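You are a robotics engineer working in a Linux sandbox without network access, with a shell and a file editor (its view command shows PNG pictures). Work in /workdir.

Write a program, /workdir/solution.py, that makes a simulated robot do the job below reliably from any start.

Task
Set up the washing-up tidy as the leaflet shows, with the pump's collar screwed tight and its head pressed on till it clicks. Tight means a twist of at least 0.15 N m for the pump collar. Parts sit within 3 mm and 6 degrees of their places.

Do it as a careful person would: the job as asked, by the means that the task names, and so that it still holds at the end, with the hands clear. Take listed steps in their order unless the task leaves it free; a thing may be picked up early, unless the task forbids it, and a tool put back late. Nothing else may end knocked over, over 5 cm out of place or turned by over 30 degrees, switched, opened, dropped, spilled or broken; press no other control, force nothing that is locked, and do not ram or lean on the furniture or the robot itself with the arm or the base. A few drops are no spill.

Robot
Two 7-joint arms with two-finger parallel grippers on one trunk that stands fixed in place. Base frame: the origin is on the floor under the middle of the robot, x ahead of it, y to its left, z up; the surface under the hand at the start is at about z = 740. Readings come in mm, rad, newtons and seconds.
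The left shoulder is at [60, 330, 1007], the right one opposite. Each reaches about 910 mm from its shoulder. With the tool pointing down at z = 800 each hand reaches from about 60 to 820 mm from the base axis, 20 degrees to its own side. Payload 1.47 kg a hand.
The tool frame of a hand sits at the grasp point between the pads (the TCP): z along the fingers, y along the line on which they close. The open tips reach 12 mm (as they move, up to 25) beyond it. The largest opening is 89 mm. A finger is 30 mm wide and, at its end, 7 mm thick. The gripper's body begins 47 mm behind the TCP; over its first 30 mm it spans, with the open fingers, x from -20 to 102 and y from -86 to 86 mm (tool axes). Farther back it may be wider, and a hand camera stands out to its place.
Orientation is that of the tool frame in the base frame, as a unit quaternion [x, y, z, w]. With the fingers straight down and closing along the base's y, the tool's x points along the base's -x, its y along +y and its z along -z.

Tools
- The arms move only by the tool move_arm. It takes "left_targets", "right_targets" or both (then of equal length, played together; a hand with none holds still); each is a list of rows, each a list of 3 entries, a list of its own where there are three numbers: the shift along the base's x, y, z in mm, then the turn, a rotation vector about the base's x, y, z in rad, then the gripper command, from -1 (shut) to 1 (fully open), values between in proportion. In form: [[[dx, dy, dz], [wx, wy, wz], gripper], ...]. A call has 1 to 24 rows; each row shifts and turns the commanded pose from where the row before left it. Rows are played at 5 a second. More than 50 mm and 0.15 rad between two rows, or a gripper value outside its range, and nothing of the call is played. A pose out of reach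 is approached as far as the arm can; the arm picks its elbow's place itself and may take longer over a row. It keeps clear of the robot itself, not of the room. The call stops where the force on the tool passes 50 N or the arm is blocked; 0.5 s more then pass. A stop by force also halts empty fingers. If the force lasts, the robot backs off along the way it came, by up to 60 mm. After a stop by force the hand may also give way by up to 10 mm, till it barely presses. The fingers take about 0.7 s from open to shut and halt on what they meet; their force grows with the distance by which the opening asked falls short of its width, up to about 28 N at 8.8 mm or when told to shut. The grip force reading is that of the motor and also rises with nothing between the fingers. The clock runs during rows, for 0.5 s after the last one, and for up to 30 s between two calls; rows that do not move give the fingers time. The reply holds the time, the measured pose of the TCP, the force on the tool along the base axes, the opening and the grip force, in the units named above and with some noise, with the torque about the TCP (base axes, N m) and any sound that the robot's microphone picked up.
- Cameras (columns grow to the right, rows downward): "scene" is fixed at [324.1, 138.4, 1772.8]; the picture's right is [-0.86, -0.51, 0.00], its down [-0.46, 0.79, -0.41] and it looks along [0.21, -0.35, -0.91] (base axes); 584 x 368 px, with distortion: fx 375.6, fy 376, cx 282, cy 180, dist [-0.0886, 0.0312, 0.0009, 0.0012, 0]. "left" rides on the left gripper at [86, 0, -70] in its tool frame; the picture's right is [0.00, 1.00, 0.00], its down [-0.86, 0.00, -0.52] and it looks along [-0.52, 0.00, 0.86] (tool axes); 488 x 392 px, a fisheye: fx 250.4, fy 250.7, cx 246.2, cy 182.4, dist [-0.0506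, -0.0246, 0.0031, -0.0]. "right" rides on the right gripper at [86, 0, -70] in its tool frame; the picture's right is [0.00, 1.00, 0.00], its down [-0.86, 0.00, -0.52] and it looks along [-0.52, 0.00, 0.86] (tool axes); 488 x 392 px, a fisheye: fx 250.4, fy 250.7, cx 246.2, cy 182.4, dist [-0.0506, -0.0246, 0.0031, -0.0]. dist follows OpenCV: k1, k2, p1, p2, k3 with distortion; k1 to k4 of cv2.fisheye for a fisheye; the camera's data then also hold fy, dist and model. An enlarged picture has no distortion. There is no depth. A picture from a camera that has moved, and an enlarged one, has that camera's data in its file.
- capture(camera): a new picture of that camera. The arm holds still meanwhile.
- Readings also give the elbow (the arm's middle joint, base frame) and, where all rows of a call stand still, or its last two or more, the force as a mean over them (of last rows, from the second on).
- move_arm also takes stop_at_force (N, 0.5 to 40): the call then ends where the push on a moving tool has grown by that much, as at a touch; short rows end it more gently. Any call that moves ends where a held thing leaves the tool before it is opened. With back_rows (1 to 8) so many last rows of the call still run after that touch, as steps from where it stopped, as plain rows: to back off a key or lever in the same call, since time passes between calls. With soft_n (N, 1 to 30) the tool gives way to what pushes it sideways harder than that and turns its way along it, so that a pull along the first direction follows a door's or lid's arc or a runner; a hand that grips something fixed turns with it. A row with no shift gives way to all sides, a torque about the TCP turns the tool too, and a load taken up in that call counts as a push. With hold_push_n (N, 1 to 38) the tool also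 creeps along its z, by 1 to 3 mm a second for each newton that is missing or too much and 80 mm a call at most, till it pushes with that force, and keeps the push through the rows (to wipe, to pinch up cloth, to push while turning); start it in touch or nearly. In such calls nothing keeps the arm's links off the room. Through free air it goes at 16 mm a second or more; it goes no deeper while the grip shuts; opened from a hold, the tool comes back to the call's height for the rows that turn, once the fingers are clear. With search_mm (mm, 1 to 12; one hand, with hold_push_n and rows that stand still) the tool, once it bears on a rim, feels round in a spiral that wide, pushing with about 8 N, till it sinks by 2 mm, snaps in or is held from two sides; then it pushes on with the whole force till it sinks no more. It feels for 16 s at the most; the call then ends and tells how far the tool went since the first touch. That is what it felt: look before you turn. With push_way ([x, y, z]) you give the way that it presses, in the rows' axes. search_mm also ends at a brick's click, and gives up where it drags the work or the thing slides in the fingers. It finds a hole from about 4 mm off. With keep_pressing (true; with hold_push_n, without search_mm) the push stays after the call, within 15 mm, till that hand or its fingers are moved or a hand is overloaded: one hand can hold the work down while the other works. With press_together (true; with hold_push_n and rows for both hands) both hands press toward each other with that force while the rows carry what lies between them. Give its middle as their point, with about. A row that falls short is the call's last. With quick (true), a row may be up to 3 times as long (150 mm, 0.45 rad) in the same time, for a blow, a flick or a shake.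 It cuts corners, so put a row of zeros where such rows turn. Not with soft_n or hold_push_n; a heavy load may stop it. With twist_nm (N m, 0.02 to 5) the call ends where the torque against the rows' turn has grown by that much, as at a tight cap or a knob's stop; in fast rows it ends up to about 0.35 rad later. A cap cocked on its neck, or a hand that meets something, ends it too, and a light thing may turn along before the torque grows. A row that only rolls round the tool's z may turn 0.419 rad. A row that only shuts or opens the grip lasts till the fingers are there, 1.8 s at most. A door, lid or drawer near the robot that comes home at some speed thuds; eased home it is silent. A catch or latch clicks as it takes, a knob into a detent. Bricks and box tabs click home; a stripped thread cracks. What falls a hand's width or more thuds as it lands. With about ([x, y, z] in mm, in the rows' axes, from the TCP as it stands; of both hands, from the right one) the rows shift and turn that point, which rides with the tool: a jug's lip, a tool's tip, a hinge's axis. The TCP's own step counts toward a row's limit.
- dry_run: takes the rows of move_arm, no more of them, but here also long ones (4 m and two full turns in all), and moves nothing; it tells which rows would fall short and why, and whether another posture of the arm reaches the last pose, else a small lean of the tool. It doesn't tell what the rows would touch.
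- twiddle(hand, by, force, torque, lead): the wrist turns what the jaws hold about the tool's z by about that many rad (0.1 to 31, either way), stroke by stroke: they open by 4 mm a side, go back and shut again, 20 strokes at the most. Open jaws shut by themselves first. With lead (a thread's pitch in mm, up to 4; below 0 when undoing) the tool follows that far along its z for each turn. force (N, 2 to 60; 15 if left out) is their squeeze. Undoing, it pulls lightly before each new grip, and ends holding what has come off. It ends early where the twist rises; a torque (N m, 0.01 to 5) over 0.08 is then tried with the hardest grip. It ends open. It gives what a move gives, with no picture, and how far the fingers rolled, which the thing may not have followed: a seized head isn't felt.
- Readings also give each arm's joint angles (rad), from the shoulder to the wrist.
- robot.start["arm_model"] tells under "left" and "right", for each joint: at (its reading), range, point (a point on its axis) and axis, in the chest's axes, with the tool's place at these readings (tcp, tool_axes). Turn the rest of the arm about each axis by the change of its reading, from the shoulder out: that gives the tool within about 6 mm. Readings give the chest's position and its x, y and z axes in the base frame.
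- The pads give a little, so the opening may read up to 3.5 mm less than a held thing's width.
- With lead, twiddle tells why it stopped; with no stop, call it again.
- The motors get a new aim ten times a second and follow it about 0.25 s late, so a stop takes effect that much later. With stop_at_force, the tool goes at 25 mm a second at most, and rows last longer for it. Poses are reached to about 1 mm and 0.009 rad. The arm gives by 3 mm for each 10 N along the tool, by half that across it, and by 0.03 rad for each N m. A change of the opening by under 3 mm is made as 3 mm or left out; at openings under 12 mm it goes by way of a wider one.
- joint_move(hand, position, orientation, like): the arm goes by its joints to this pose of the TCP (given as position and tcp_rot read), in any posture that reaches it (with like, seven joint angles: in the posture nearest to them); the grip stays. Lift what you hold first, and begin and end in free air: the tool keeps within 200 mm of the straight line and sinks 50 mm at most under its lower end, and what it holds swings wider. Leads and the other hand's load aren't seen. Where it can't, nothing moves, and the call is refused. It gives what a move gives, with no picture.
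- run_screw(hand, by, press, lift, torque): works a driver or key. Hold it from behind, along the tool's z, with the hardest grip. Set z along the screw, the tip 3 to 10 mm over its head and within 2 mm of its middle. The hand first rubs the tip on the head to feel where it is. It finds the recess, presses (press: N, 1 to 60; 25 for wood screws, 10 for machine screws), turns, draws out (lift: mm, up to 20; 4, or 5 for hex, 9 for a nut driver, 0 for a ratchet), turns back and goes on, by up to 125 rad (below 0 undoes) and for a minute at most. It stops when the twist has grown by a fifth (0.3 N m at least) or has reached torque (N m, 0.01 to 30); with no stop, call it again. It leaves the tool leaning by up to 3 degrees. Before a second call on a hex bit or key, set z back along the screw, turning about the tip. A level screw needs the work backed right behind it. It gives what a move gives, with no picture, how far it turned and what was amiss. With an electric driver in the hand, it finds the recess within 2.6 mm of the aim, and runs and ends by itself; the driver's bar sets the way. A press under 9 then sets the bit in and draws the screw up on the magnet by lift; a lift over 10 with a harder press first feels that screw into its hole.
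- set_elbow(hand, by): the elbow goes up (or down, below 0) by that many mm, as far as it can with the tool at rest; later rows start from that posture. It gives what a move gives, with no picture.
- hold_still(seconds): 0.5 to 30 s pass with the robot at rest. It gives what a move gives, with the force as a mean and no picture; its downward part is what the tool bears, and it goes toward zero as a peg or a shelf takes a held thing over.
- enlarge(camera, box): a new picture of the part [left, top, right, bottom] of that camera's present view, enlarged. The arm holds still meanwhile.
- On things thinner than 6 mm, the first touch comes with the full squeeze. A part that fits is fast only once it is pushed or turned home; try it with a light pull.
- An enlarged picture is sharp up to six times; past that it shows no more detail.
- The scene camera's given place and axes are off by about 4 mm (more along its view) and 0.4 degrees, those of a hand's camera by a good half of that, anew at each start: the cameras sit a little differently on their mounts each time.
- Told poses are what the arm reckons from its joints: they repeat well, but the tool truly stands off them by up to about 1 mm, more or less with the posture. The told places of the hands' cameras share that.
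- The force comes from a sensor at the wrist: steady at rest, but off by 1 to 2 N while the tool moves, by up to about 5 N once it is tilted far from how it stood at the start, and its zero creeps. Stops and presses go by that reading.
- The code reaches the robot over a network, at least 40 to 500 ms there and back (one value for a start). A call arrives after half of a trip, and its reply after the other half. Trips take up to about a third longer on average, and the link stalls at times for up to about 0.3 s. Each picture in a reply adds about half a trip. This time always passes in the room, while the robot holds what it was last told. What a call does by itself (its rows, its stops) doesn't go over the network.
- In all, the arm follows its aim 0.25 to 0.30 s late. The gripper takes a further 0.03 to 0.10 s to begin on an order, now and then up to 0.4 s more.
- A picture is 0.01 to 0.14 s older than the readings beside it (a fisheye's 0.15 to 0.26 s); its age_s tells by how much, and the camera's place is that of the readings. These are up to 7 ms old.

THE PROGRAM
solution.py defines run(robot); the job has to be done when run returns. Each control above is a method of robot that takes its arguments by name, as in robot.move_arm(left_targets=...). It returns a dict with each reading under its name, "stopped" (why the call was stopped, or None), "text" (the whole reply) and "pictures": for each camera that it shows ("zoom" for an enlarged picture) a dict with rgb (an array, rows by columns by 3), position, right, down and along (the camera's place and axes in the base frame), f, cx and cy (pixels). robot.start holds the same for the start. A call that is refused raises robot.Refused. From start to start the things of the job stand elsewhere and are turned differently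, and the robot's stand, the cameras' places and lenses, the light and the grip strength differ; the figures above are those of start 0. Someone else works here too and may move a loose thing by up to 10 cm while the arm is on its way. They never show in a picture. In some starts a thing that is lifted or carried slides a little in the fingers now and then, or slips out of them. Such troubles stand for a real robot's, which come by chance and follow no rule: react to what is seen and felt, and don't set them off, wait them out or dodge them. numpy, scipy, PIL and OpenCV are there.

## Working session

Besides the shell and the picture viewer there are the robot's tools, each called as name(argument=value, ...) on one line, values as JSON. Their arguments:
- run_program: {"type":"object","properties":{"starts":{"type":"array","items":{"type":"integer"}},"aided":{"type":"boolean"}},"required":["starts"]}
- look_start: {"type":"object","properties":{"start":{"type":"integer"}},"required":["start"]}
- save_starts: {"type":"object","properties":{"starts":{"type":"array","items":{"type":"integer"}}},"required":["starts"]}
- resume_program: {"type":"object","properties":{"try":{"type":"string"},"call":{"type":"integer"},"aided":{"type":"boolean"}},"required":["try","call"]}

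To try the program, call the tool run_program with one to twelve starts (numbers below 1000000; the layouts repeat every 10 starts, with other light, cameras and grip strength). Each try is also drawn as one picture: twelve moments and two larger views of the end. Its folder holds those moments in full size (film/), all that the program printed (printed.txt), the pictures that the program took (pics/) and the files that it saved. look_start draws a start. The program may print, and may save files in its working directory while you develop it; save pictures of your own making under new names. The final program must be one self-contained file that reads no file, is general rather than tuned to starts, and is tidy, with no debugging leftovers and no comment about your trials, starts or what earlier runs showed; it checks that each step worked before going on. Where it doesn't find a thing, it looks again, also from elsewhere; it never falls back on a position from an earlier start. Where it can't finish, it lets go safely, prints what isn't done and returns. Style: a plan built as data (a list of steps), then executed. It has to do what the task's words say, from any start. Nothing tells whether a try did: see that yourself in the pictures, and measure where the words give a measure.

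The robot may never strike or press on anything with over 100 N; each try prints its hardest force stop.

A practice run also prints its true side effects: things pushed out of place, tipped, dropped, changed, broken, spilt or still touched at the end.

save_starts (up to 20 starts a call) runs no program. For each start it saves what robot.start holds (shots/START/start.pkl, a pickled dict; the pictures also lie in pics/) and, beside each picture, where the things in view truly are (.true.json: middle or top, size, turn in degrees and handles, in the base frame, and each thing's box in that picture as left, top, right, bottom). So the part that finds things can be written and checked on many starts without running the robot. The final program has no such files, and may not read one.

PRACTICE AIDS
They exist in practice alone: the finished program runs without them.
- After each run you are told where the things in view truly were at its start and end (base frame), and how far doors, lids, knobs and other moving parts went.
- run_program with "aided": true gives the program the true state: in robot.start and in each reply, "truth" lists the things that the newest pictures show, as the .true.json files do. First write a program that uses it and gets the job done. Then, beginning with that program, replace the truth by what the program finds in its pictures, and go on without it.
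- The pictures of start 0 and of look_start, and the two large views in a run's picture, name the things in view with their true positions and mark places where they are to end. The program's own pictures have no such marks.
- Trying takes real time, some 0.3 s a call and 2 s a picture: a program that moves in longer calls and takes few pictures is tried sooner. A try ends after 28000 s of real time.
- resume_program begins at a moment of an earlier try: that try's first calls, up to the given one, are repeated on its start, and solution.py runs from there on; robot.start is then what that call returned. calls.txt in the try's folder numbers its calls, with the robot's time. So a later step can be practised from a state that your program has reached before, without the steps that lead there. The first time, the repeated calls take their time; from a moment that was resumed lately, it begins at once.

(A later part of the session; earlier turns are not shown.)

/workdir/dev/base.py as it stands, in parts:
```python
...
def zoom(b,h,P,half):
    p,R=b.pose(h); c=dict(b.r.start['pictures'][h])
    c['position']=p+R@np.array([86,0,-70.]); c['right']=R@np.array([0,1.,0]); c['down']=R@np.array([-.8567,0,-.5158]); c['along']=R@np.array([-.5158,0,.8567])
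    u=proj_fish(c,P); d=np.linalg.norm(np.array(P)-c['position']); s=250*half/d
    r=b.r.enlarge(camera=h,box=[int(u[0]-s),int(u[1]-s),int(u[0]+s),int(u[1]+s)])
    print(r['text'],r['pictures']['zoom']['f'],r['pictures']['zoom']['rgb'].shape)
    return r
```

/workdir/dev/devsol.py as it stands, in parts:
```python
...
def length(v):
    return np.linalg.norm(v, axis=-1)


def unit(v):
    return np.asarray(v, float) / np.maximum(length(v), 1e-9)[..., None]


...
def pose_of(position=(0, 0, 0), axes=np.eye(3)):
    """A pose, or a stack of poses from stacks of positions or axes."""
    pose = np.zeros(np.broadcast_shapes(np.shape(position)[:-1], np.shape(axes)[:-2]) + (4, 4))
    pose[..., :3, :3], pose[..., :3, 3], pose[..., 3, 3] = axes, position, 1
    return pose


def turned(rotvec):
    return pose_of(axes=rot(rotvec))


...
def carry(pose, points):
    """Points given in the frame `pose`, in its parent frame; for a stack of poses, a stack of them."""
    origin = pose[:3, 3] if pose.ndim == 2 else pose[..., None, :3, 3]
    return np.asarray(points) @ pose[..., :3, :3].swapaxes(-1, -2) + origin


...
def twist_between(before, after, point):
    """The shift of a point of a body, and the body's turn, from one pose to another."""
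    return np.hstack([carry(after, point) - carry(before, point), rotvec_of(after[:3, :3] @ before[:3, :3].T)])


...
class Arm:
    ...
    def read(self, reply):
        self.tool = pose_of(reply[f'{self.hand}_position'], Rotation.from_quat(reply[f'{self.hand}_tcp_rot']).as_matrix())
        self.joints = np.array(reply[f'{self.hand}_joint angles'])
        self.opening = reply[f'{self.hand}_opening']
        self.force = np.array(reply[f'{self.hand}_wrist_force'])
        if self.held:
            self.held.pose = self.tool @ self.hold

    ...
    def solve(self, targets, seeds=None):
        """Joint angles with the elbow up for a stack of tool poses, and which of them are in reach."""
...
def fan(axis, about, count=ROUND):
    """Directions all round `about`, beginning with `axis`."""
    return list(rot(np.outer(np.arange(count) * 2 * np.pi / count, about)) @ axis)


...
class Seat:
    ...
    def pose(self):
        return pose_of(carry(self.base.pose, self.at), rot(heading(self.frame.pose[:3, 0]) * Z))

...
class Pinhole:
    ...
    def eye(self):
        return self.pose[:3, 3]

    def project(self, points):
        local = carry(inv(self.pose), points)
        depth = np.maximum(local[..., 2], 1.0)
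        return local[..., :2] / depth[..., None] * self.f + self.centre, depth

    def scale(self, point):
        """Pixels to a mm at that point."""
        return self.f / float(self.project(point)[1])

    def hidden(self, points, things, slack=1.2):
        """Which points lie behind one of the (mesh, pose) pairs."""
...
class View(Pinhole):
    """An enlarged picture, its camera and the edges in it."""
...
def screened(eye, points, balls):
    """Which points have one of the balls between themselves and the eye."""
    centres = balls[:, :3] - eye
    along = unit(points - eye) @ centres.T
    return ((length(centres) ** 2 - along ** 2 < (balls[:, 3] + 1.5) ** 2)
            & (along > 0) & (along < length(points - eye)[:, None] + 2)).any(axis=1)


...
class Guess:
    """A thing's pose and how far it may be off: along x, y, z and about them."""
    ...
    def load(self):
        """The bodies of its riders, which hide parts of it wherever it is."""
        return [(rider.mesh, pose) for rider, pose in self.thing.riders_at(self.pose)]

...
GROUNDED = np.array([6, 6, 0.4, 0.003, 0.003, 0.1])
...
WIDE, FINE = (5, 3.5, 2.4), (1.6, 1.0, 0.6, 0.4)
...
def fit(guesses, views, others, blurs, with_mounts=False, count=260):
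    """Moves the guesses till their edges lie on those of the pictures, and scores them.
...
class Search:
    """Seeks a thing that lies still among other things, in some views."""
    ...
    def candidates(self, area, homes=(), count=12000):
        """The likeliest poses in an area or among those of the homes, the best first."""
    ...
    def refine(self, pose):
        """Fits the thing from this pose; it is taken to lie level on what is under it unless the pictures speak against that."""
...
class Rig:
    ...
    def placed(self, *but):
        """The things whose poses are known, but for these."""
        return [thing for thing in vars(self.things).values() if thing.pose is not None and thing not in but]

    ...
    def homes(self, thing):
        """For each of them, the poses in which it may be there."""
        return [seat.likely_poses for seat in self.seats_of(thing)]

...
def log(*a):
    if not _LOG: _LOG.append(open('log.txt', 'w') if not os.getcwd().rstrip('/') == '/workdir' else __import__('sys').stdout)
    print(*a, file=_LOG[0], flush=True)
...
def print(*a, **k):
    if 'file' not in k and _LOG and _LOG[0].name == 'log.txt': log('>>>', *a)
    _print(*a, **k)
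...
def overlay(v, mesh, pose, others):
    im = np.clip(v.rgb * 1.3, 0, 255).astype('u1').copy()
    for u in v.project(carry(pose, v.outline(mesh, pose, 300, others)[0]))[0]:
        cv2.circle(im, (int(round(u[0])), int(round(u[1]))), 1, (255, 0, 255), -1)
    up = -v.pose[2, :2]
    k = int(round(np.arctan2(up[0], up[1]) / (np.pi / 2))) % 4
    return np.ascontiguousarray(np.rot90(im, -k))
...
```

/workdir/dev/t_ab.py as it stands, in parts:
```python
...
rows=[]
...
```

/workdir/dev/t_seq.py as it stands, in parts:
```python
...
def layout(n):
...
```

View /workdir/pics/m2.png

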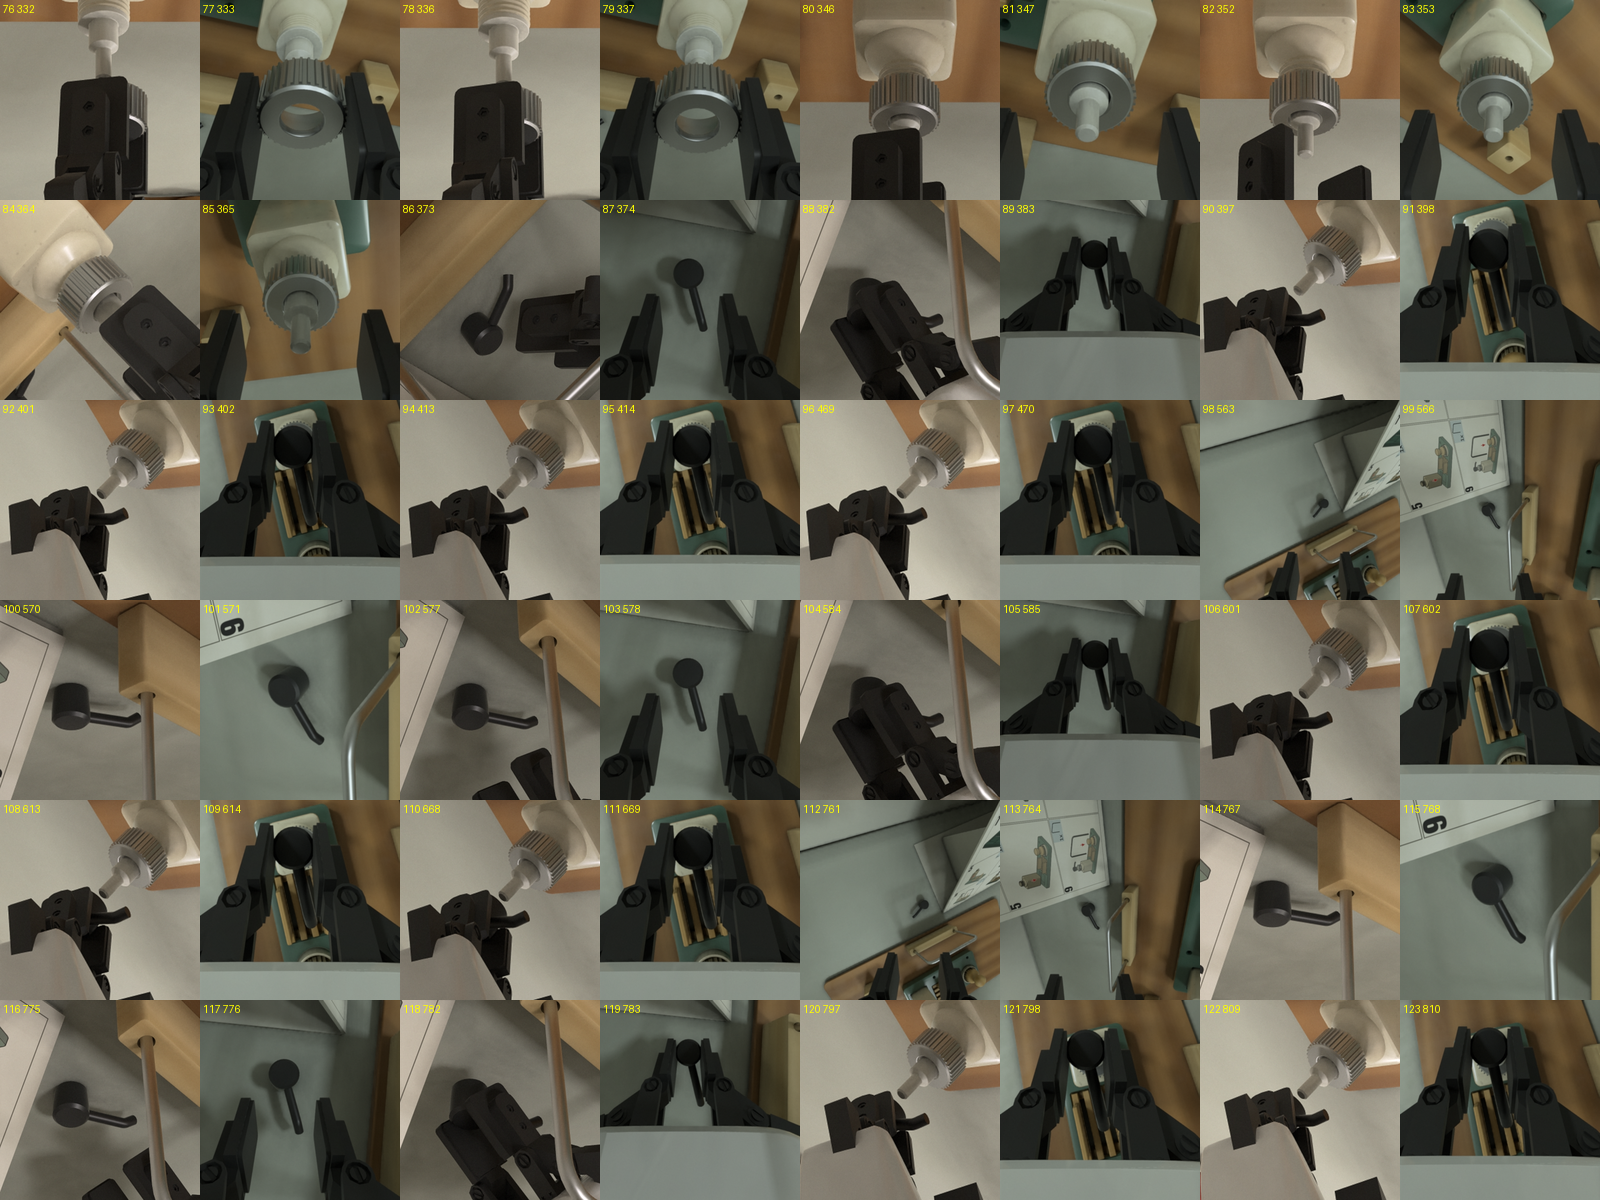

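```bash
cd /workdir && cat dev/load.py; grep -n "def from_fit" -A14 dev/*.py | head -30; cat dev/t_ab.py | head -30; sed -n 1,60p src/d_vision.py; ls -d runs/0[3-6]*/fits | wc -l; grep -h "brush dish mid" runs/*/log.txt | awk '{for(i=1;i<=NF;i++) if($i=="tilt") print int($(i+1)/30)*30}' | sort | uniq -c
```

```text
import sys, glob, os
text = ''.join(open(f).read() for f in sorted(glob.glob('/workdir/src/*.py'))) + open('/workdir/dev/hooks.py').read()
open('/tmp/_sol%d.py' % os.getpid() + '','w').write(text)
exec(compile(text, '/tmp/_sol%d.py' % os.getpid() + '', 'exec'))
class FakeRobot:
    Refused = RuntimeError
    def __init__(s, n): s.start = pickle.load(open(f'/workdir/shots/{n}/start.pkl', 'rb'))
dev/t_plan.py:2:def from_fit(run, k):
dev/t_plan.py-3-    st=pickle.load(open(f'/workdir/runs/{run}/state1.pkl','rb')); rig=restore(Counted(FakeRobot(0)),st)
dev/t_plan.py-4-    d=pickle.load(open(f'/workdir/runs/{run}/fits/{k:03d}.pkl','rb'))
dev/t_plan.py-5-    for n,p in d['poses'].items(): getattr(rig.things,n).pose=p
dev/t_plan.py-6-    thing=next(t for t in vars(rig.things).values() if t.name==d['name'])
dev/t_plan.py-7-    arms={a.hand:a for a in rig.arms}
dev/t_plan.py-8-    for h,a in arms.items(): a.mount=d['mounts'][h]; a.white=d['whites'][h]
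dev/t_plan.py-9-    views=[View({**r['pic'],'rgb':cv2.imdecode(r['png'],1)},arms[r['hand']],r['balls'].astype(float)) for r in d['views']]
dev/t_plan.py-10-    return rig,thing,d['pose'],views
dev/t_plan.py-11-if __name__=='__main__' and 't_plan' in sys.argv[0]:
dev/t_plan.py-12-    for k in map(int,sys.argv[2:]):
dev/t_plan.py-13-        rig,thing,pose,views=from_fit(sys.argv[1],k); thing.pose=pose
dev/t_plan.py-14-        t0=time.time(); next_move(rig,next(s for s in vars(rig.seats).values() if s.part is thing),True); print(k,len(thing.grips),time.time()-t0)
exec(open('/workdir/dev/t_seq.py').read())
def show(*a): pass
def note(*a): pass
old=Search.refine
def new(self, pose):
    thing = self.thing
    start = Guess(thing, pose, LOOSE, ground=self.relief.ground) if thing.pinches else Guess(thing, pose, 2 * LEVEL)
    free = max((fit([replace(start)], self.views, self.bodies, blurs)[0] for blurs in (FINE, WIDE + FINE)), key=attrgetter('score'))
    ups = (np.array(thing.rests)[:, None] @ spins(thing.sides))[..., 2, :3].reshape(-1, 3) @ free.pose[:3, :3].T
    up = ups[np.argmax(ups[:, 2])]
    if angle_between(up, Z) > 16 * DEG:
        return free
    flat = twisted(free.pose, np.hstack([np.zeros(3), turn_onto(up, Z)]), free.middle)
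    settled = self.relief.settle(thing, flat[None])[0]
    level = Guess(thing, settled, GROUNDED) if abs(settled[2, 3] - flat[2, 3]) < 4 else Guess(thing, flat, LEVEL)
    fit([level], self.views, self.bodies, WIDE[-1:] + FINE)
    return level if level.score > 0.88 * free.score else free
def truth(n):
    T={}
    for f in glob.glob(f'/workdir/shots/{n}/pics/*.true.json'):
        d=json.load(open(f)); d=d if isinstance(d,list) else d.get('things',d)
        for t in d:
            if t['name'] in NAMES: T[NAMES[t['name']]]=np.array(t['centre'])
    return T
rows=[]
for f in sorted(glob.glob('/workdir/runs/06[234]_start*/log.txt'))[int(sys.argv[1])::2][:int(sys.argv[2])]:
    n=int(f.split('start')[1].split('/')[0]); t=open(f).read(); run_=f.split('/')[-2]; T=truth(n%10); seen=set()
    for k,name in re.findall(r'  move [^\n]*\n +\[(\d+)\](?: BAD)? ([a-z ]+) mid',t):
        if name in seen: continue
        seen.add(name)


# ---------------------------------------------------------------- fitting shapes to pictures

class Pinhole:
    """A camera without distortion."""

    def __init__(self, pose, f, centre):
        self.pose, self.f, self.centre = pose, f, np.array(centre)

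    @property
    def eye(self):
        return self.pose[:3, 3]

    def project(self, points):
        local = carry(inv(self.pose), points)
        depth = np.maximum(local[..., 2], 1.0)
        return local[..., :2] / depth[..., None] * self.f + self.centre, depth

    def scale(self, point):
        """Pixels to a mm at that point."""
        return self.f / float(self.project(point)[1])

    def hidden(self, points, things, slack=1.2):
        """Which points lie behind one of the (mesh, pose) pairs."""
        spots, depths = self.project(points)
        spots = spots.astype(np.float32)
        covered = np.zeros(len(points), bool)
        for mesh, pose in things if len(points) else ():
            eye = carry(inv(pose), self.eye)
            faces = mesh.faces[((eye - mesh.points[mesh.faces[:, 0]]) * mesh.normals).sum(axis=1) > 0]
            pixels, depth = self.project(carry(pose, mesh.points))
            corners, depth = pixels[faces].astype(np.float32), depth[faces]
            low, high = corners.min(axis=1), corners.max(axis=1)
            near = ((high >= spots.min(axis=0)) & (low <= spots.max(axis=0))).all(axis=1) & (depth.min(axis=1) > 1)
            corners, depth, low, high = corners[near], depth[near], low[near], high[near]
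            point, face = np.nonzero((spots[:, :1] >= low[:, 0]) & (spots[:, :1] <= high[:, 0])
                                     & (spots[:, 1:] >= low[:, 1]) & (spots[:, 1:] <= high[:, 1]))
            a = corners[face] - spots[point, None]
            b, c = np.roll(a, -1, axis=1), np.roll(a, -2, axis=1)
            shares = c[..., 0] * b[..., 1] - c[..., 1] * b[..., 0]
            within = (shares >= 0).all(axis=1) & (shares.sum(axis=1) > 1e-3)
            shares, point, face = shares[within], point[within], face[within]
            covered[point[shares.sum(axis=1) / (shares / depth[face]).sum(axis=1) < depths[point] - slack]] = True
        return covered

    def edge_points(self, mesh, pose, count):
        """Points on the edges that a mesh shows, in the mesh's frame, the edges' directions and the points' spacing."""
        eye = carry(inv(pose), self.eye)
        facing = (unit(eye - mesh.points[mesh.faces[:, 0]]) * mesh.normals).sum(axis=1)[mesh.beside]
        rim = facing[:, 0] * facing[:, 1] < 0
        ends = mesh.points[mesh.edges[rim | (mesh.creased & (facing.min(axis=1) > 0))]]
        ways = ends[:, 1] - ends[:, 0]
        lengths = length(np.cross(ways, unit(ends[:, 0] - eye)))
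        covered = np.cumsum(lengths)
        along = (np.arange(count) + 0.5) / count * covered[-1]
        edge = np.searchsorted(covered, along)
        points = ends[edge, 1] - ways[edge] * ((covered[edge] - along) / lengths[edge])[:, None]
        keep = ~self.hidden(carry(pose, points), [(mesh, pose)])
        return points[keep], unit(ways[edge])[keep], covered[-1] / count
103
    951 0
      2 150
      1 180
      4 30
      9 60
      5 90
```

```bash
cd /workdir && export OMP_NUM_THREADS=1 OPENBLAS_NUM_THREADS=1 && cat > dev/t_flip.py <<'E'
exec(open('/workdir/dev/t_seq.py').read())
def show(*a): pass
def note(*a): pass
def pics(run):
    return sorted(glob.glob(f'/workdir/runs/{run}/pics/*zoom.png'), key=lambda f:int(f.split('/')[-1].split('_')[0]))
def view_of(rig, f, hand):
    pic=json.load(open(f[:-3]+'json')); pic['rgb']=np.array(Image.open(f).convert('RGB'))
    return View(pic, rig.arms[hand], np.zeros((0,4))+[0,0,0,1] if False else np.array([[0,0,5000,1.]]))
def rig325():
    rig=layout(5); fs=pics('068_start325'); th=rig.things
    for a,f in zip(rig.arms,fs): a.white=np.median(np.array(Image.open(f).convert('RGB')),axis=(0,1))
    vs=[view_of(rig,f,i%2) for i,f in enumerate(fs[2:8])]
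    g,=fit([Guess(th.tray,th.tray.pose,GROUNDED*[1,1,.25,1,1,1])],vs,[],WIDE+FINE,True,500); th.tray.pose=g.pose
    th.cradle.pose=rig.seats.cradle.pose
    return rig,fs
def flipped(thing,pose): return pose@pose_of(thing.mesh.middle)@turned(np.pi*X)@pose_of(-thing.mesh.middle)
def desc(g): return 'up %+.2f s %.2f %s gain %4.0f C %.2f'%(g.pose[2,2],g.score,g.scores,g.gain,g.closure)
if 't_flip.py' in sys.argv[0]:
    rig,fs=rig325(); dish=rig.things.dish; out=[]; print([twist_between(np.eye(4),a.mount,np.zeros(3))[:3] for a in rig.arms])
    for k,name in ((38,'upright'),(44,'side'),(46,'side'),(50,'down'),(56,'down')):
        vs=[view_of(rig,fs[k],0),view_of(rig,fs[k+1],1)]
        rays=[(v.eye, v.pose[:3,:3]@unit(np.append((v.size/2-v.centre)/v.f,1))) for v in vs]
        A=sum(np.eye(3)-np.outer(d,d) for e,d in rays); b=sum((np.eye(3)-np.outer(d,d))@e for e,d in rays); c=np.linalg.solve(A,b)
        s=Search(dish,vs,rig.placed(dish)); cand=s.candidates(c[:2]+[[-30],[30]],rig.homes(dish),2400)
        gs=[s.refine(p) for p in cand[:4]]; print(k,name,c.round(),[v.scale(c).__round__(1) for v in vs])
        for g in gs: print('     ',desc(g),g.pose[:3,2])
        g=max(gs,key=attrgetter('gain')); f=s.refine(flipped(dish,g.pose)); print('  flip',desc(f),f.pose[:3,2])
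        out.append(np.hstack([cv2.resize(overlay(v,*x.body,[]),(400,400)) for x in (g,f) for v in vs]))
        pickle.dump((g.pose,f.pose),open('/tmp/flip%d.pkl'%k,'wb'))
    Image.fromarray(np.vstack(out[:1]+out[1:2]+out[3:])).save('/workdir/pics/flip.png')
E
time python3 dev/t_flip.py
```

```text
[array([ 4.7 , -2.56, -4.97]), array([-1.58, -0.27, -4.98])]
38 upright [ 662. -302.  767.] [3.2, 2.8]
      up -1.00 s 0.85 [0.76 0.95] gain  227 C 0.94 [-0.  0. -1.]
      up +1.00 s 0.71 [0.7  0.73] gain  280 C 0.64 [0. 0. 1.]
  flip up -1.00 s 0.85 [0.76 0.96] gain  227 C 0.94 [-0.  0. -1.]
44 side [ 631. -260.  766.] [3.1, 3.0]
      up +0.00 s 0.90 [0.91 0.92] gain  240 C 0.87 [-0.06 -1.    0.  ]
      up +0.00 s 0.79 [0.86 0.74] gain  288 C 0.75 [0.05 1.   0.  ]
      up -0.80 s 0.32 [0.2  0.44] gain   35 C 0.35 [ 0.06 -0.6  -0.8 ]
      up -0.56 s 0.32 [0.16 0.49] gain   39 C 0.42 [ 0.69 -0.46 -0.56]
  flip up +0.00 s 0.90 [0.91 0.92] gain  238 C 0.87 [-0.06 -1.    0.  ]
46 side [ 631. -263.  775.] [3.0, 2.7]
      up -0.00 s 0.77 [0.64 0.93] gain  191 C 0.91 [-0.05 -1.   -0.  ]
      up +0.00 s 0.69 [0.48 0.91] gain  218 C 0.86 [0.05 1.   0.  ]
  flip up -0.00 s 0.77 [0.64 0.93] gain  191 C 0.91 [-0.05 -1.   -0.  ]
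50 down [ 605. -313.  763.] [3.0, 2.6]
      up -1.00 s 0.86 [0.91 0.84] gain  237 C 0.85 [-0.  0. -1.]
      up +1.00 s 0.58 [0.67 0.51] gain  217 C 0.60 [ 0. -0.  1.]
  flip up +1.00 s 0.58 [0.67 0.52] gain  218 C 0.60 [ 0. -0.  1.]
56 down [ 597. -173.  765.] [4.3, 4.4]
      up +1.00 s 0.53 [0.58 0.5 ] gain  135 C 0.48 [-0.  0.  1.]
      up -1.00 s 0.83 [0.78 0.91] gain  137 C 0.77 [-0. -0. -1.]
      up +0.91 s 0.30 [0.28 0.33] gain   47 C 0.16 [-0.36  0.19  0.91]
      up -0.84 s 0.44 [0.33 0.54] gain   69 C 0.44 [-0.09  0.53 -0.84]
  flip up +1.00 s 0.54 [0.6  0.52] gain  140 C 0.51 [-0.  0.  1.]
real	0m10.543s
user	0m9.450s
sys	0m0.327s
```

View /workdir/pics/flip.png

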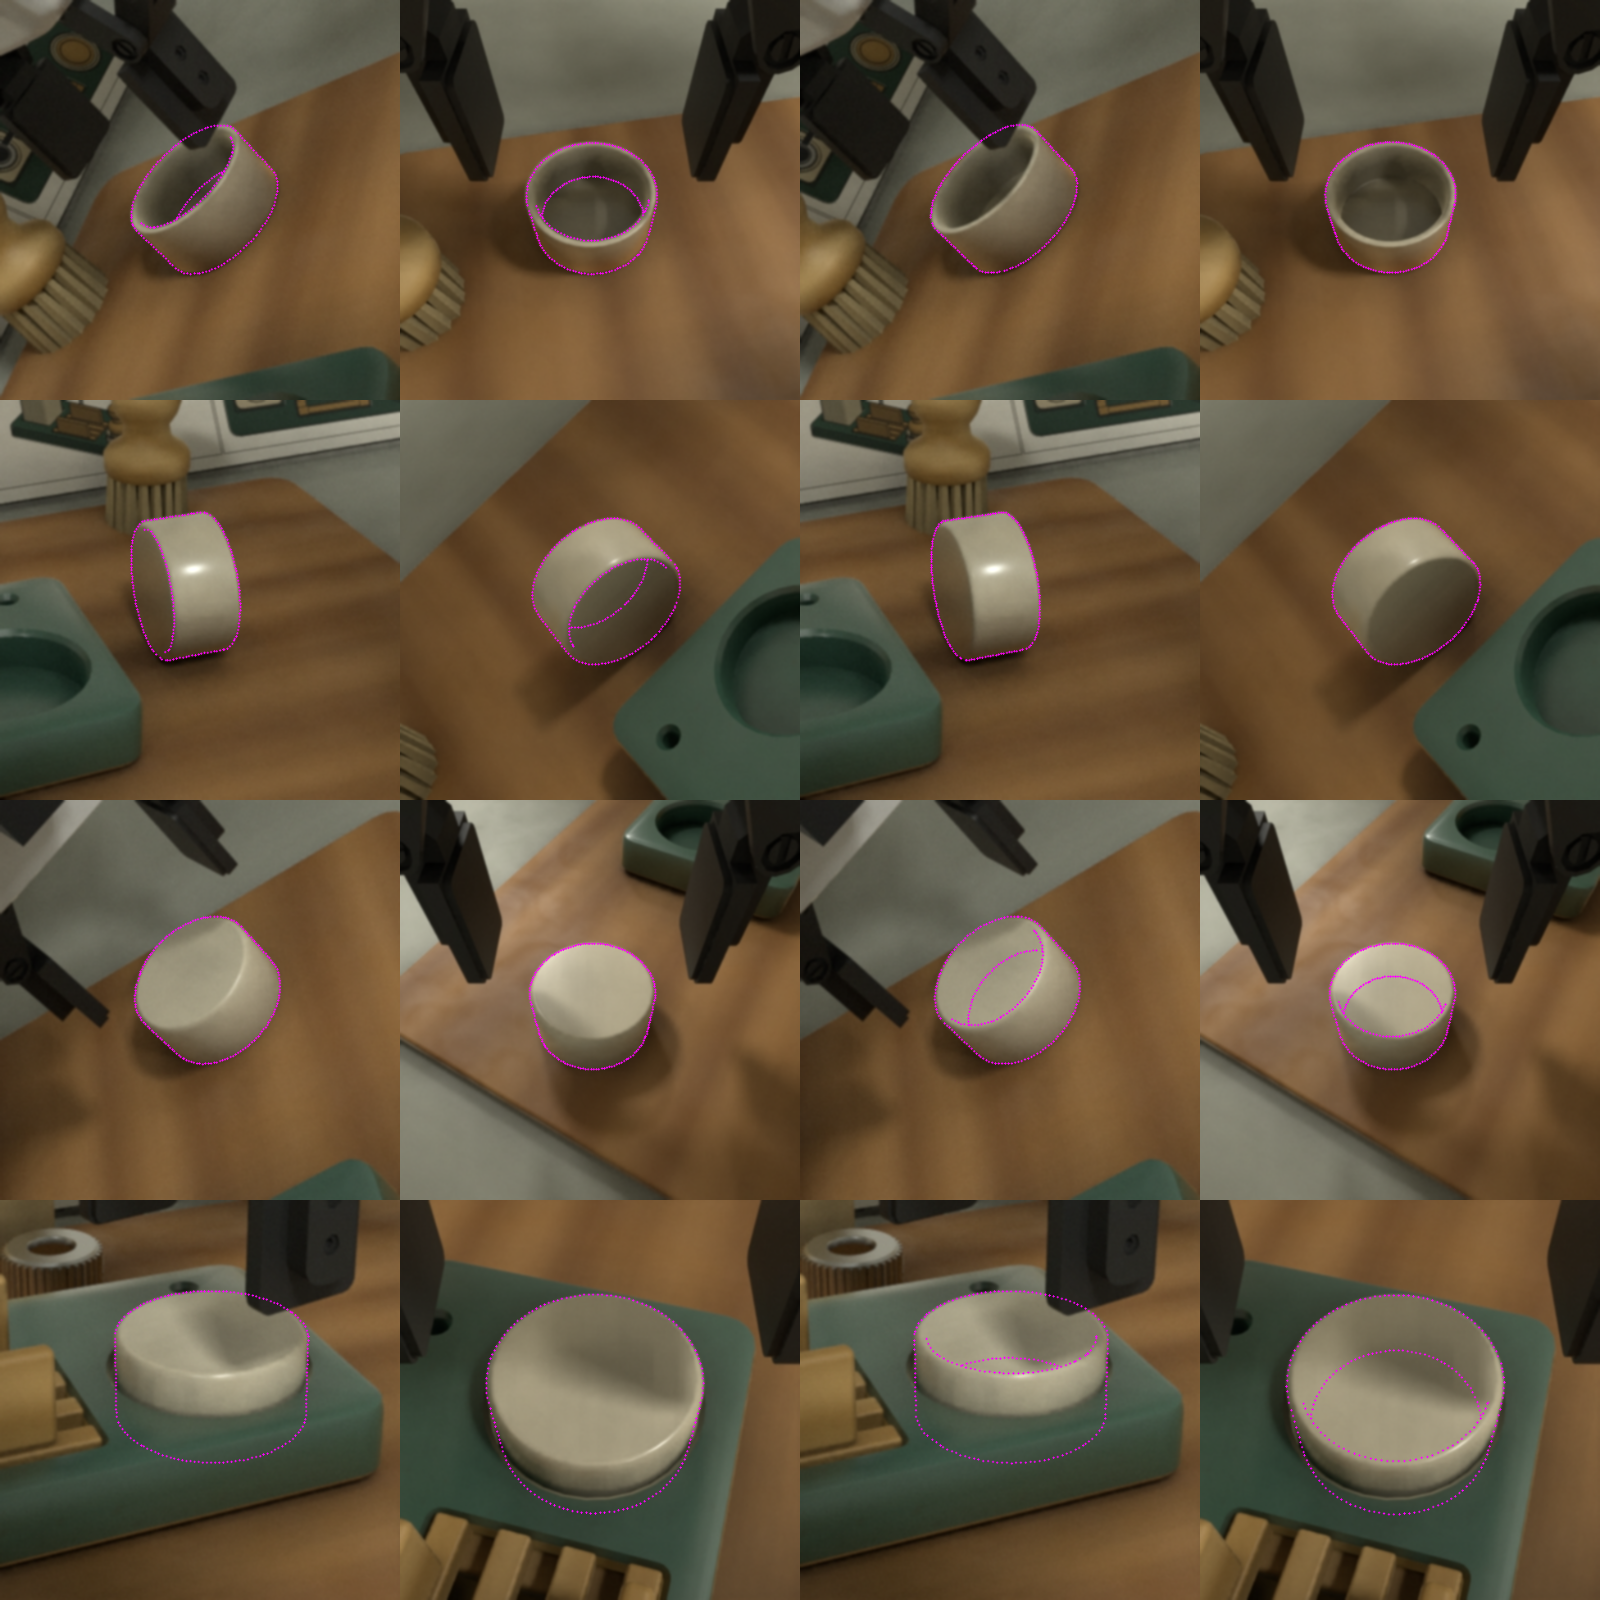

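```bash
cd /workdir && export OMP_NUM_THREADS=1 OPENBLAS_NUM_THREADS=1 && cat > dev/t_flip2.py <<'E'
exec(open('/workdir/dev/t_flip.py').read())
RADII=(24.9,21.0)
def contrasts(thing,pose,views,others):
    out=[]
    rings=carry(pose,thing.top+np.vstack([r*np.array(fan(X,Z,36)) for r in RADII]))
    for view in views:
        c=unit(view.eye-rings.mean(axis=0))@pose[:3,2]
        if c>0.3:
            pixels=view.project(rings)[0]
            shown=view.inside(pixels)&~screened(view.eye,rings,view.balls)&~view.hidden(rings,others)
            rim,inside=np.log(cv2.remap(view.rgb,pixels.reshape(2,-1,2).astype(np.float32),None,cv2.INTER_LINEAR).sum(axis=2)+9)
            out.append((rim-inside)[shown.reshape(2,-1).all(axis=0)])
    return np.hstack(out+[np.zeros(0)])
q=lambda c: 'n %2d q %s'%(len(c),np.quantile(np.abs(c),(.25,.5,.75)).round(3) if len(c) else '')
if sys.argv[1]=='0':
    rig,fs=rig325(); dish=rig.things.dish
    for k in (38,44,46,50,56):
        vs=[view_of(rig,fs[k],0),view_of(rig,fs[k+1],1)]
        for p in pickle.load(open('/tmp/flip%d.pkl'%k,'rb')):
            print(k,p[:3,2],'mouth',q(contrasts(dish,p,vs,[])),'bottom',q(contrasts(dish,flipped(dish,p),vs,[])))
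rig=layout(0); arms={a.hand:a for a in rig.arms}; dish=rig.things.dish; rows=[]
for f in sorted(glob.glob('/workdir/runs/0[3-6]*/log.txt'))[int(sys.argv[1])::2]:
    for k,bad in re.findall(r'\[(\d+)\]( BAD)? brush dish mid',open(f).read()):
        p=f[:-7]+'fits/%03d.pkl'%int(k)
        if bad or not os.path.exists(p): continue
        d=pickle.load(open(p,'rb'))
        for h,a in arms.items(): a.mount=d['mounts'][h]
        views=[View({**r['pic'],'rgb':cv2.imdecode(r['png'],1)},arms[r['hand']],r['balls'].astype(float)) for r in d['views']]
        others=[(getattr(rig.things,n).mesh,p_) for n,p_ in d['poses'].items() if p_ is not None and n!='dish']
        b=d['poses']['brush']; rider=b is not None and length(b[:2,3]-d['pose'][:2,3])<10
        rows.append((f.split('/')[-2],int(k),d['pose'][2,2],rider,contrasts(dish,d['pose'],views,others),contrasts(dish,flipped(dish,d['pose']),views,others)))
pickle.dump(rows,open('/tmp/rows%s.pkl'%sys.argv[1],'wb'))
E
(time timeout 280 python3 dev/t_flip2.py 0 & timeout 280 python3 dev/t_flip2.py 1; wait) 2>&1; python3 - <<'E'
import pickle, numpy as np
R=pickle.load(open('/tmp/rows0.pkl','rb'))+pickle.load(open('/tmp/rows1.pkl','rb'))
q=lambda c: 'n %2d q %s'%(len(c),np.quantile(np.abs(c),(.25,.5,.75)).round(3) if len(c) else '')
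U=[r for r in R if r[2]>0.8 and not r[3] and len(r[4])]
print(len(R),len(U),np.quantile([np.median(np.abs(r[4])) for r in U],(0,.01,.05,.25,.5)).round(3))
for r in sorted(U,key=lambda r:np.median(np.abs(r[4])))[:10]: print(r[:2],q(r[4]))
for r in R:
    if r[2]<0.8: print(r[:2],'%.2f'%r[2],'mouth',q(r[4]),'bottom',q(r[5]))
E
```

```text
38 [0. 0. 1.] mouth n 72 q [0.29 0.4  0.63] bottom n  0 q 
38 [-0.  0. -1.] mouth n  0 q  bottom n 72 q [0.14 0.4  0.5 ]
44 [0.05 1.   0.  ] mouth n 36 q [0.08 0.12 0.17] bottom n  0 q 
44 [-0.06 -1.    0.  ] mouth n  0 q  bottom n 36 q [0.07 0.12 0.17]
46 [0.05 1.   0.  ] mouth n 36 q [0.02 0.04 0.11] bottom n  0 q 
46 [-0.05 -1.   -0.  ] mouth n  0 q  bottom n 36 q [0.02 0.04 0.11]
50 [-0.  0. -1.] mouth n  0 q  bottom n 72 q [0.02 0.04 0.09]
50 [ 0. -0.  1.] mouth n 72 q [0.02 0.04 0.09] bottom n  0 q 
56 [-0. -0. -1.] mouth n  0 q  bottom n 72 q [0.02 0.04 0.17]
56 [-0.  0.  1.] mouth n 72 q [0.02 0.04 0.18] bottom n  0 q 

real	0m30.337s
user	0m24.601s
sys	0m0.439s
679 475 [0.111 0.16  0.202 0.267 0.321]
('064_start3347', 24) n 69 q [0.042 0.111 0.255]
('064_start3347', 22) n 69 q [0.043 0.128 0.261]
('056_start140', 22) n 60 q [0.074 0.145 0.429]
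('063_start183', 21) n 59 q [0.053 0.146 0.332]
('062_start177', 22) n 66 q [0.032 0.156 0.281]
('038_start112', 22) n 44 q [0.107 0.161 0.477]
('060_start150', 22) n 46 q [0.099 0.168 0.528]
('055_start135', 22) n 64 q [0.119 0.177 0.298]
('038_start118', 24) n 49 q [0.127 0.178 0.425]
('056_start149', 22) n 46 q [0.117 0.179 0.39 ]
```

```bash
cd /workdir && export OMP_NUM_THREADS=1 OPENBLAS_NUM_THREADS=1 && sed -e 's/^RADII=.*/RADII=np.arange(18,26.1,0.5)/' -e 's/rim,inside=np.log(cv2.remap(view.rgb,pixels.reshape(2,-1,2)/L=np.log(cv2.remap(view.rgb,pixels.reshape(len(RADII),-1,2)/' -e 's/out.append((rim-inside).*/out.append(L[:,shown.reshape(len(RADII),-1).all(axis=0)])/' -e 's/np.zeros(0)\]/np.zeros((len(RADII),0))]/' -e "s/^            print(k,p.*/            NEG.append((k,contrasts(dish,p,vs,[])))/" -e "s/^q=lambda.*/NEG=[]/" dev/t_flip2.py > dev/t_flip3.py && echo "if NEG: pickle.dump(NEG,open('/tmp/neg.pkl','wb'))" >> dev/t_flip3.py && (python3 dev/t_flip3.py 0 & python3 dev/t_flip3.py 1; wait); python3 - <<'E'
import pickle, numpy as np
R=pickle.load(open('/tmp/rows0.pkl','rb'))+pickle.load(open('/tmp/rows1.pkl','rb'))
N=[c for k,c in pickle.load(open('/tmp/neg.pkl','rb')) if k!=38 and c.shape[1]]
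U=[r[4] for r in R if r[2]>0.8 and not r[3] and r[4].shape[1]>=20]
i=lambda r:int(round((r-18)*2))
F={}
for a,b in ((25,21),(24.5,21),(24.5,22),(24,21),(24.5,18),(24,18),(23.5,20)):
    F['d %s %s'%(a,b)]=lambda L,a=a,b=b:np.abs(L[i(a)]-L[i(b)])
    if 2*b-a>=18: F['dd %s %s'%(a,b)]=lambda L,a=a,b=b:np.abs(L[i(a)]-2*L[i(b)]+L[i(2*b-a)])
for a in (24.5,24,23.5): F['ptp %s'%a]=lambda L,a=a:np.ptp(L[i(20):i(a)+1],axis=0)
for n,f in F.items():
  for qq in (.5,.7):
    u=np.quantile([np.quantile(f(L),qq) for L in U],(0,.01,.05,.5)); g=np.array([np.quantile(f(L),qq) for L in N])
    print('%-14s q%.1f open'%(n,qq),u.round(3),'closed',g.round(3),'ratio %.1f %.1f'%(u[0]/g.max(),u[0]/g[2:].max()))
E
```

```text
d 25 21        q0.5 open [0.119 0.176 0.216 0.336] closed [0.14  0.049 0.046 0.043] ratio 0.9 2.6
d 25 21        q0.7 open [0.206 0.27  0.326 0.495] closed [0.188 0.094 0.088 0.141] ratio 1.1 1.5
d 24.5 21      q0.5 open [0.104 0.133 0.175 0.271] closed [0.064 0.036 0.021 0.028] ratio 1.6 3.7
d 24.5 21      q0.7 open [0.18  0.22  0.261 0.38 ] closed [0.08  0.086 0.05  0.1  ] ratio 1.8 1.8
d 24.5 22      q0.5 open [0.077 0.108 0.139 0.237] closed [0.062 0.033 0.017 0.024] ratio 1.2 3.2
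d 24.5 22      q0.7 open [0.137 0.181 0.225 0.341] closed [0.069 0.054 0.042 0.078] ratio 1.8 1.8
dd 24.5 22     q0.5 open [0.05  0.063 0.089 0.161] closed [0.041 0.048 0.015 0.023] ratio 1.0 2.2
dd 24.5 22     q0.7 open [0.092 0.121 0.166 0.273] closed [0.067 0.103 0.033 0.056] ratio 0.9 1.7
d 24 21        q0.5 open [0.082 0.097 0.128 0.193] closed [0.032 0.032 0.015 0.018] ratio 2.5 4.6
d 24 21        q0.7 open [0.153 0.177 0.196 0.27 ] closed [0.041 0.074 0.028 0.038] ratio 2.1 4.1
dd 24 21       q0.5 open [0.042 0.054 0.072 0.124] closed [0.021 0.059 0.011 0.02 ] ratio 0.7 2.1
dd 24 21       q0.7 open [0.077 0.099 0.127 0.198] closed [0.03  0.09  0.016 0.05 ] ratio 0.9 1.5
d 24.5 18      q0.5 open [0.157 0.184 0.234 0.341] closed [0.088 0.076 0.037 0.032] ratio 1.8 4.2
d 24.5 18      q0.7 open [0.247 0.29  0.317 0.463] closed [0.107 0.164 0.083 0.143] ratio 1.5 1.7
d 24 18        q0.5 open [0.13  0.157 0.183 0.269] closed [0.053 0.079 0.028 0.027] ratio 1.6 4.6
d 24 18        q0.7 open [0.208 0.232 0.258 0.367] closed [0.065 0.148 0.061 0.062] ratio 1.4 3.3
d 23.5 20      q0.5 open [0.083 0.09  0.107 0.157] closed [0.025 0.042 0.015 0.016] ratio 2.0 5.3
d 23.5 20      q0.7 open [0.131 0.148 0.168 0.231] closed [0.032 0.098 0.025 0.027] ratio 1.3 4.8
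ptp 24.5       q0.5 open [0.137 0.189 0.228 0.319] closed [0.075 0.057 0.03  0.036] ratio 1.8 3.8
ptp 24.5       q0.7 open [0.235 0.278 0.315 0.434] closed [0.089 0.133 0.055 0.111] ratio 1.8 2.1
ptp 24         q0.5 open [0.112 0.13  0.166 0.235] closed [0.043 0.051 0.021 0.023] ratio 2.2 4.9
ptp 24         q0.7 open [0.184 0.217 0.241 0.323] closed [0.049 0.12  0.034 0.045] ratio 1.5 4.1
ptp 23.5       q0.5 open [0.087 0.093 0.111 0.165] closed [0.027 0.051 0.017 0.019] ratio 1.7 4.6
ptp 23.5       q0.7 open [0.134 0.153 0.174 0.237] closed [0.034 0.098 0.027 0.029] ratio 1.4 4.7
```

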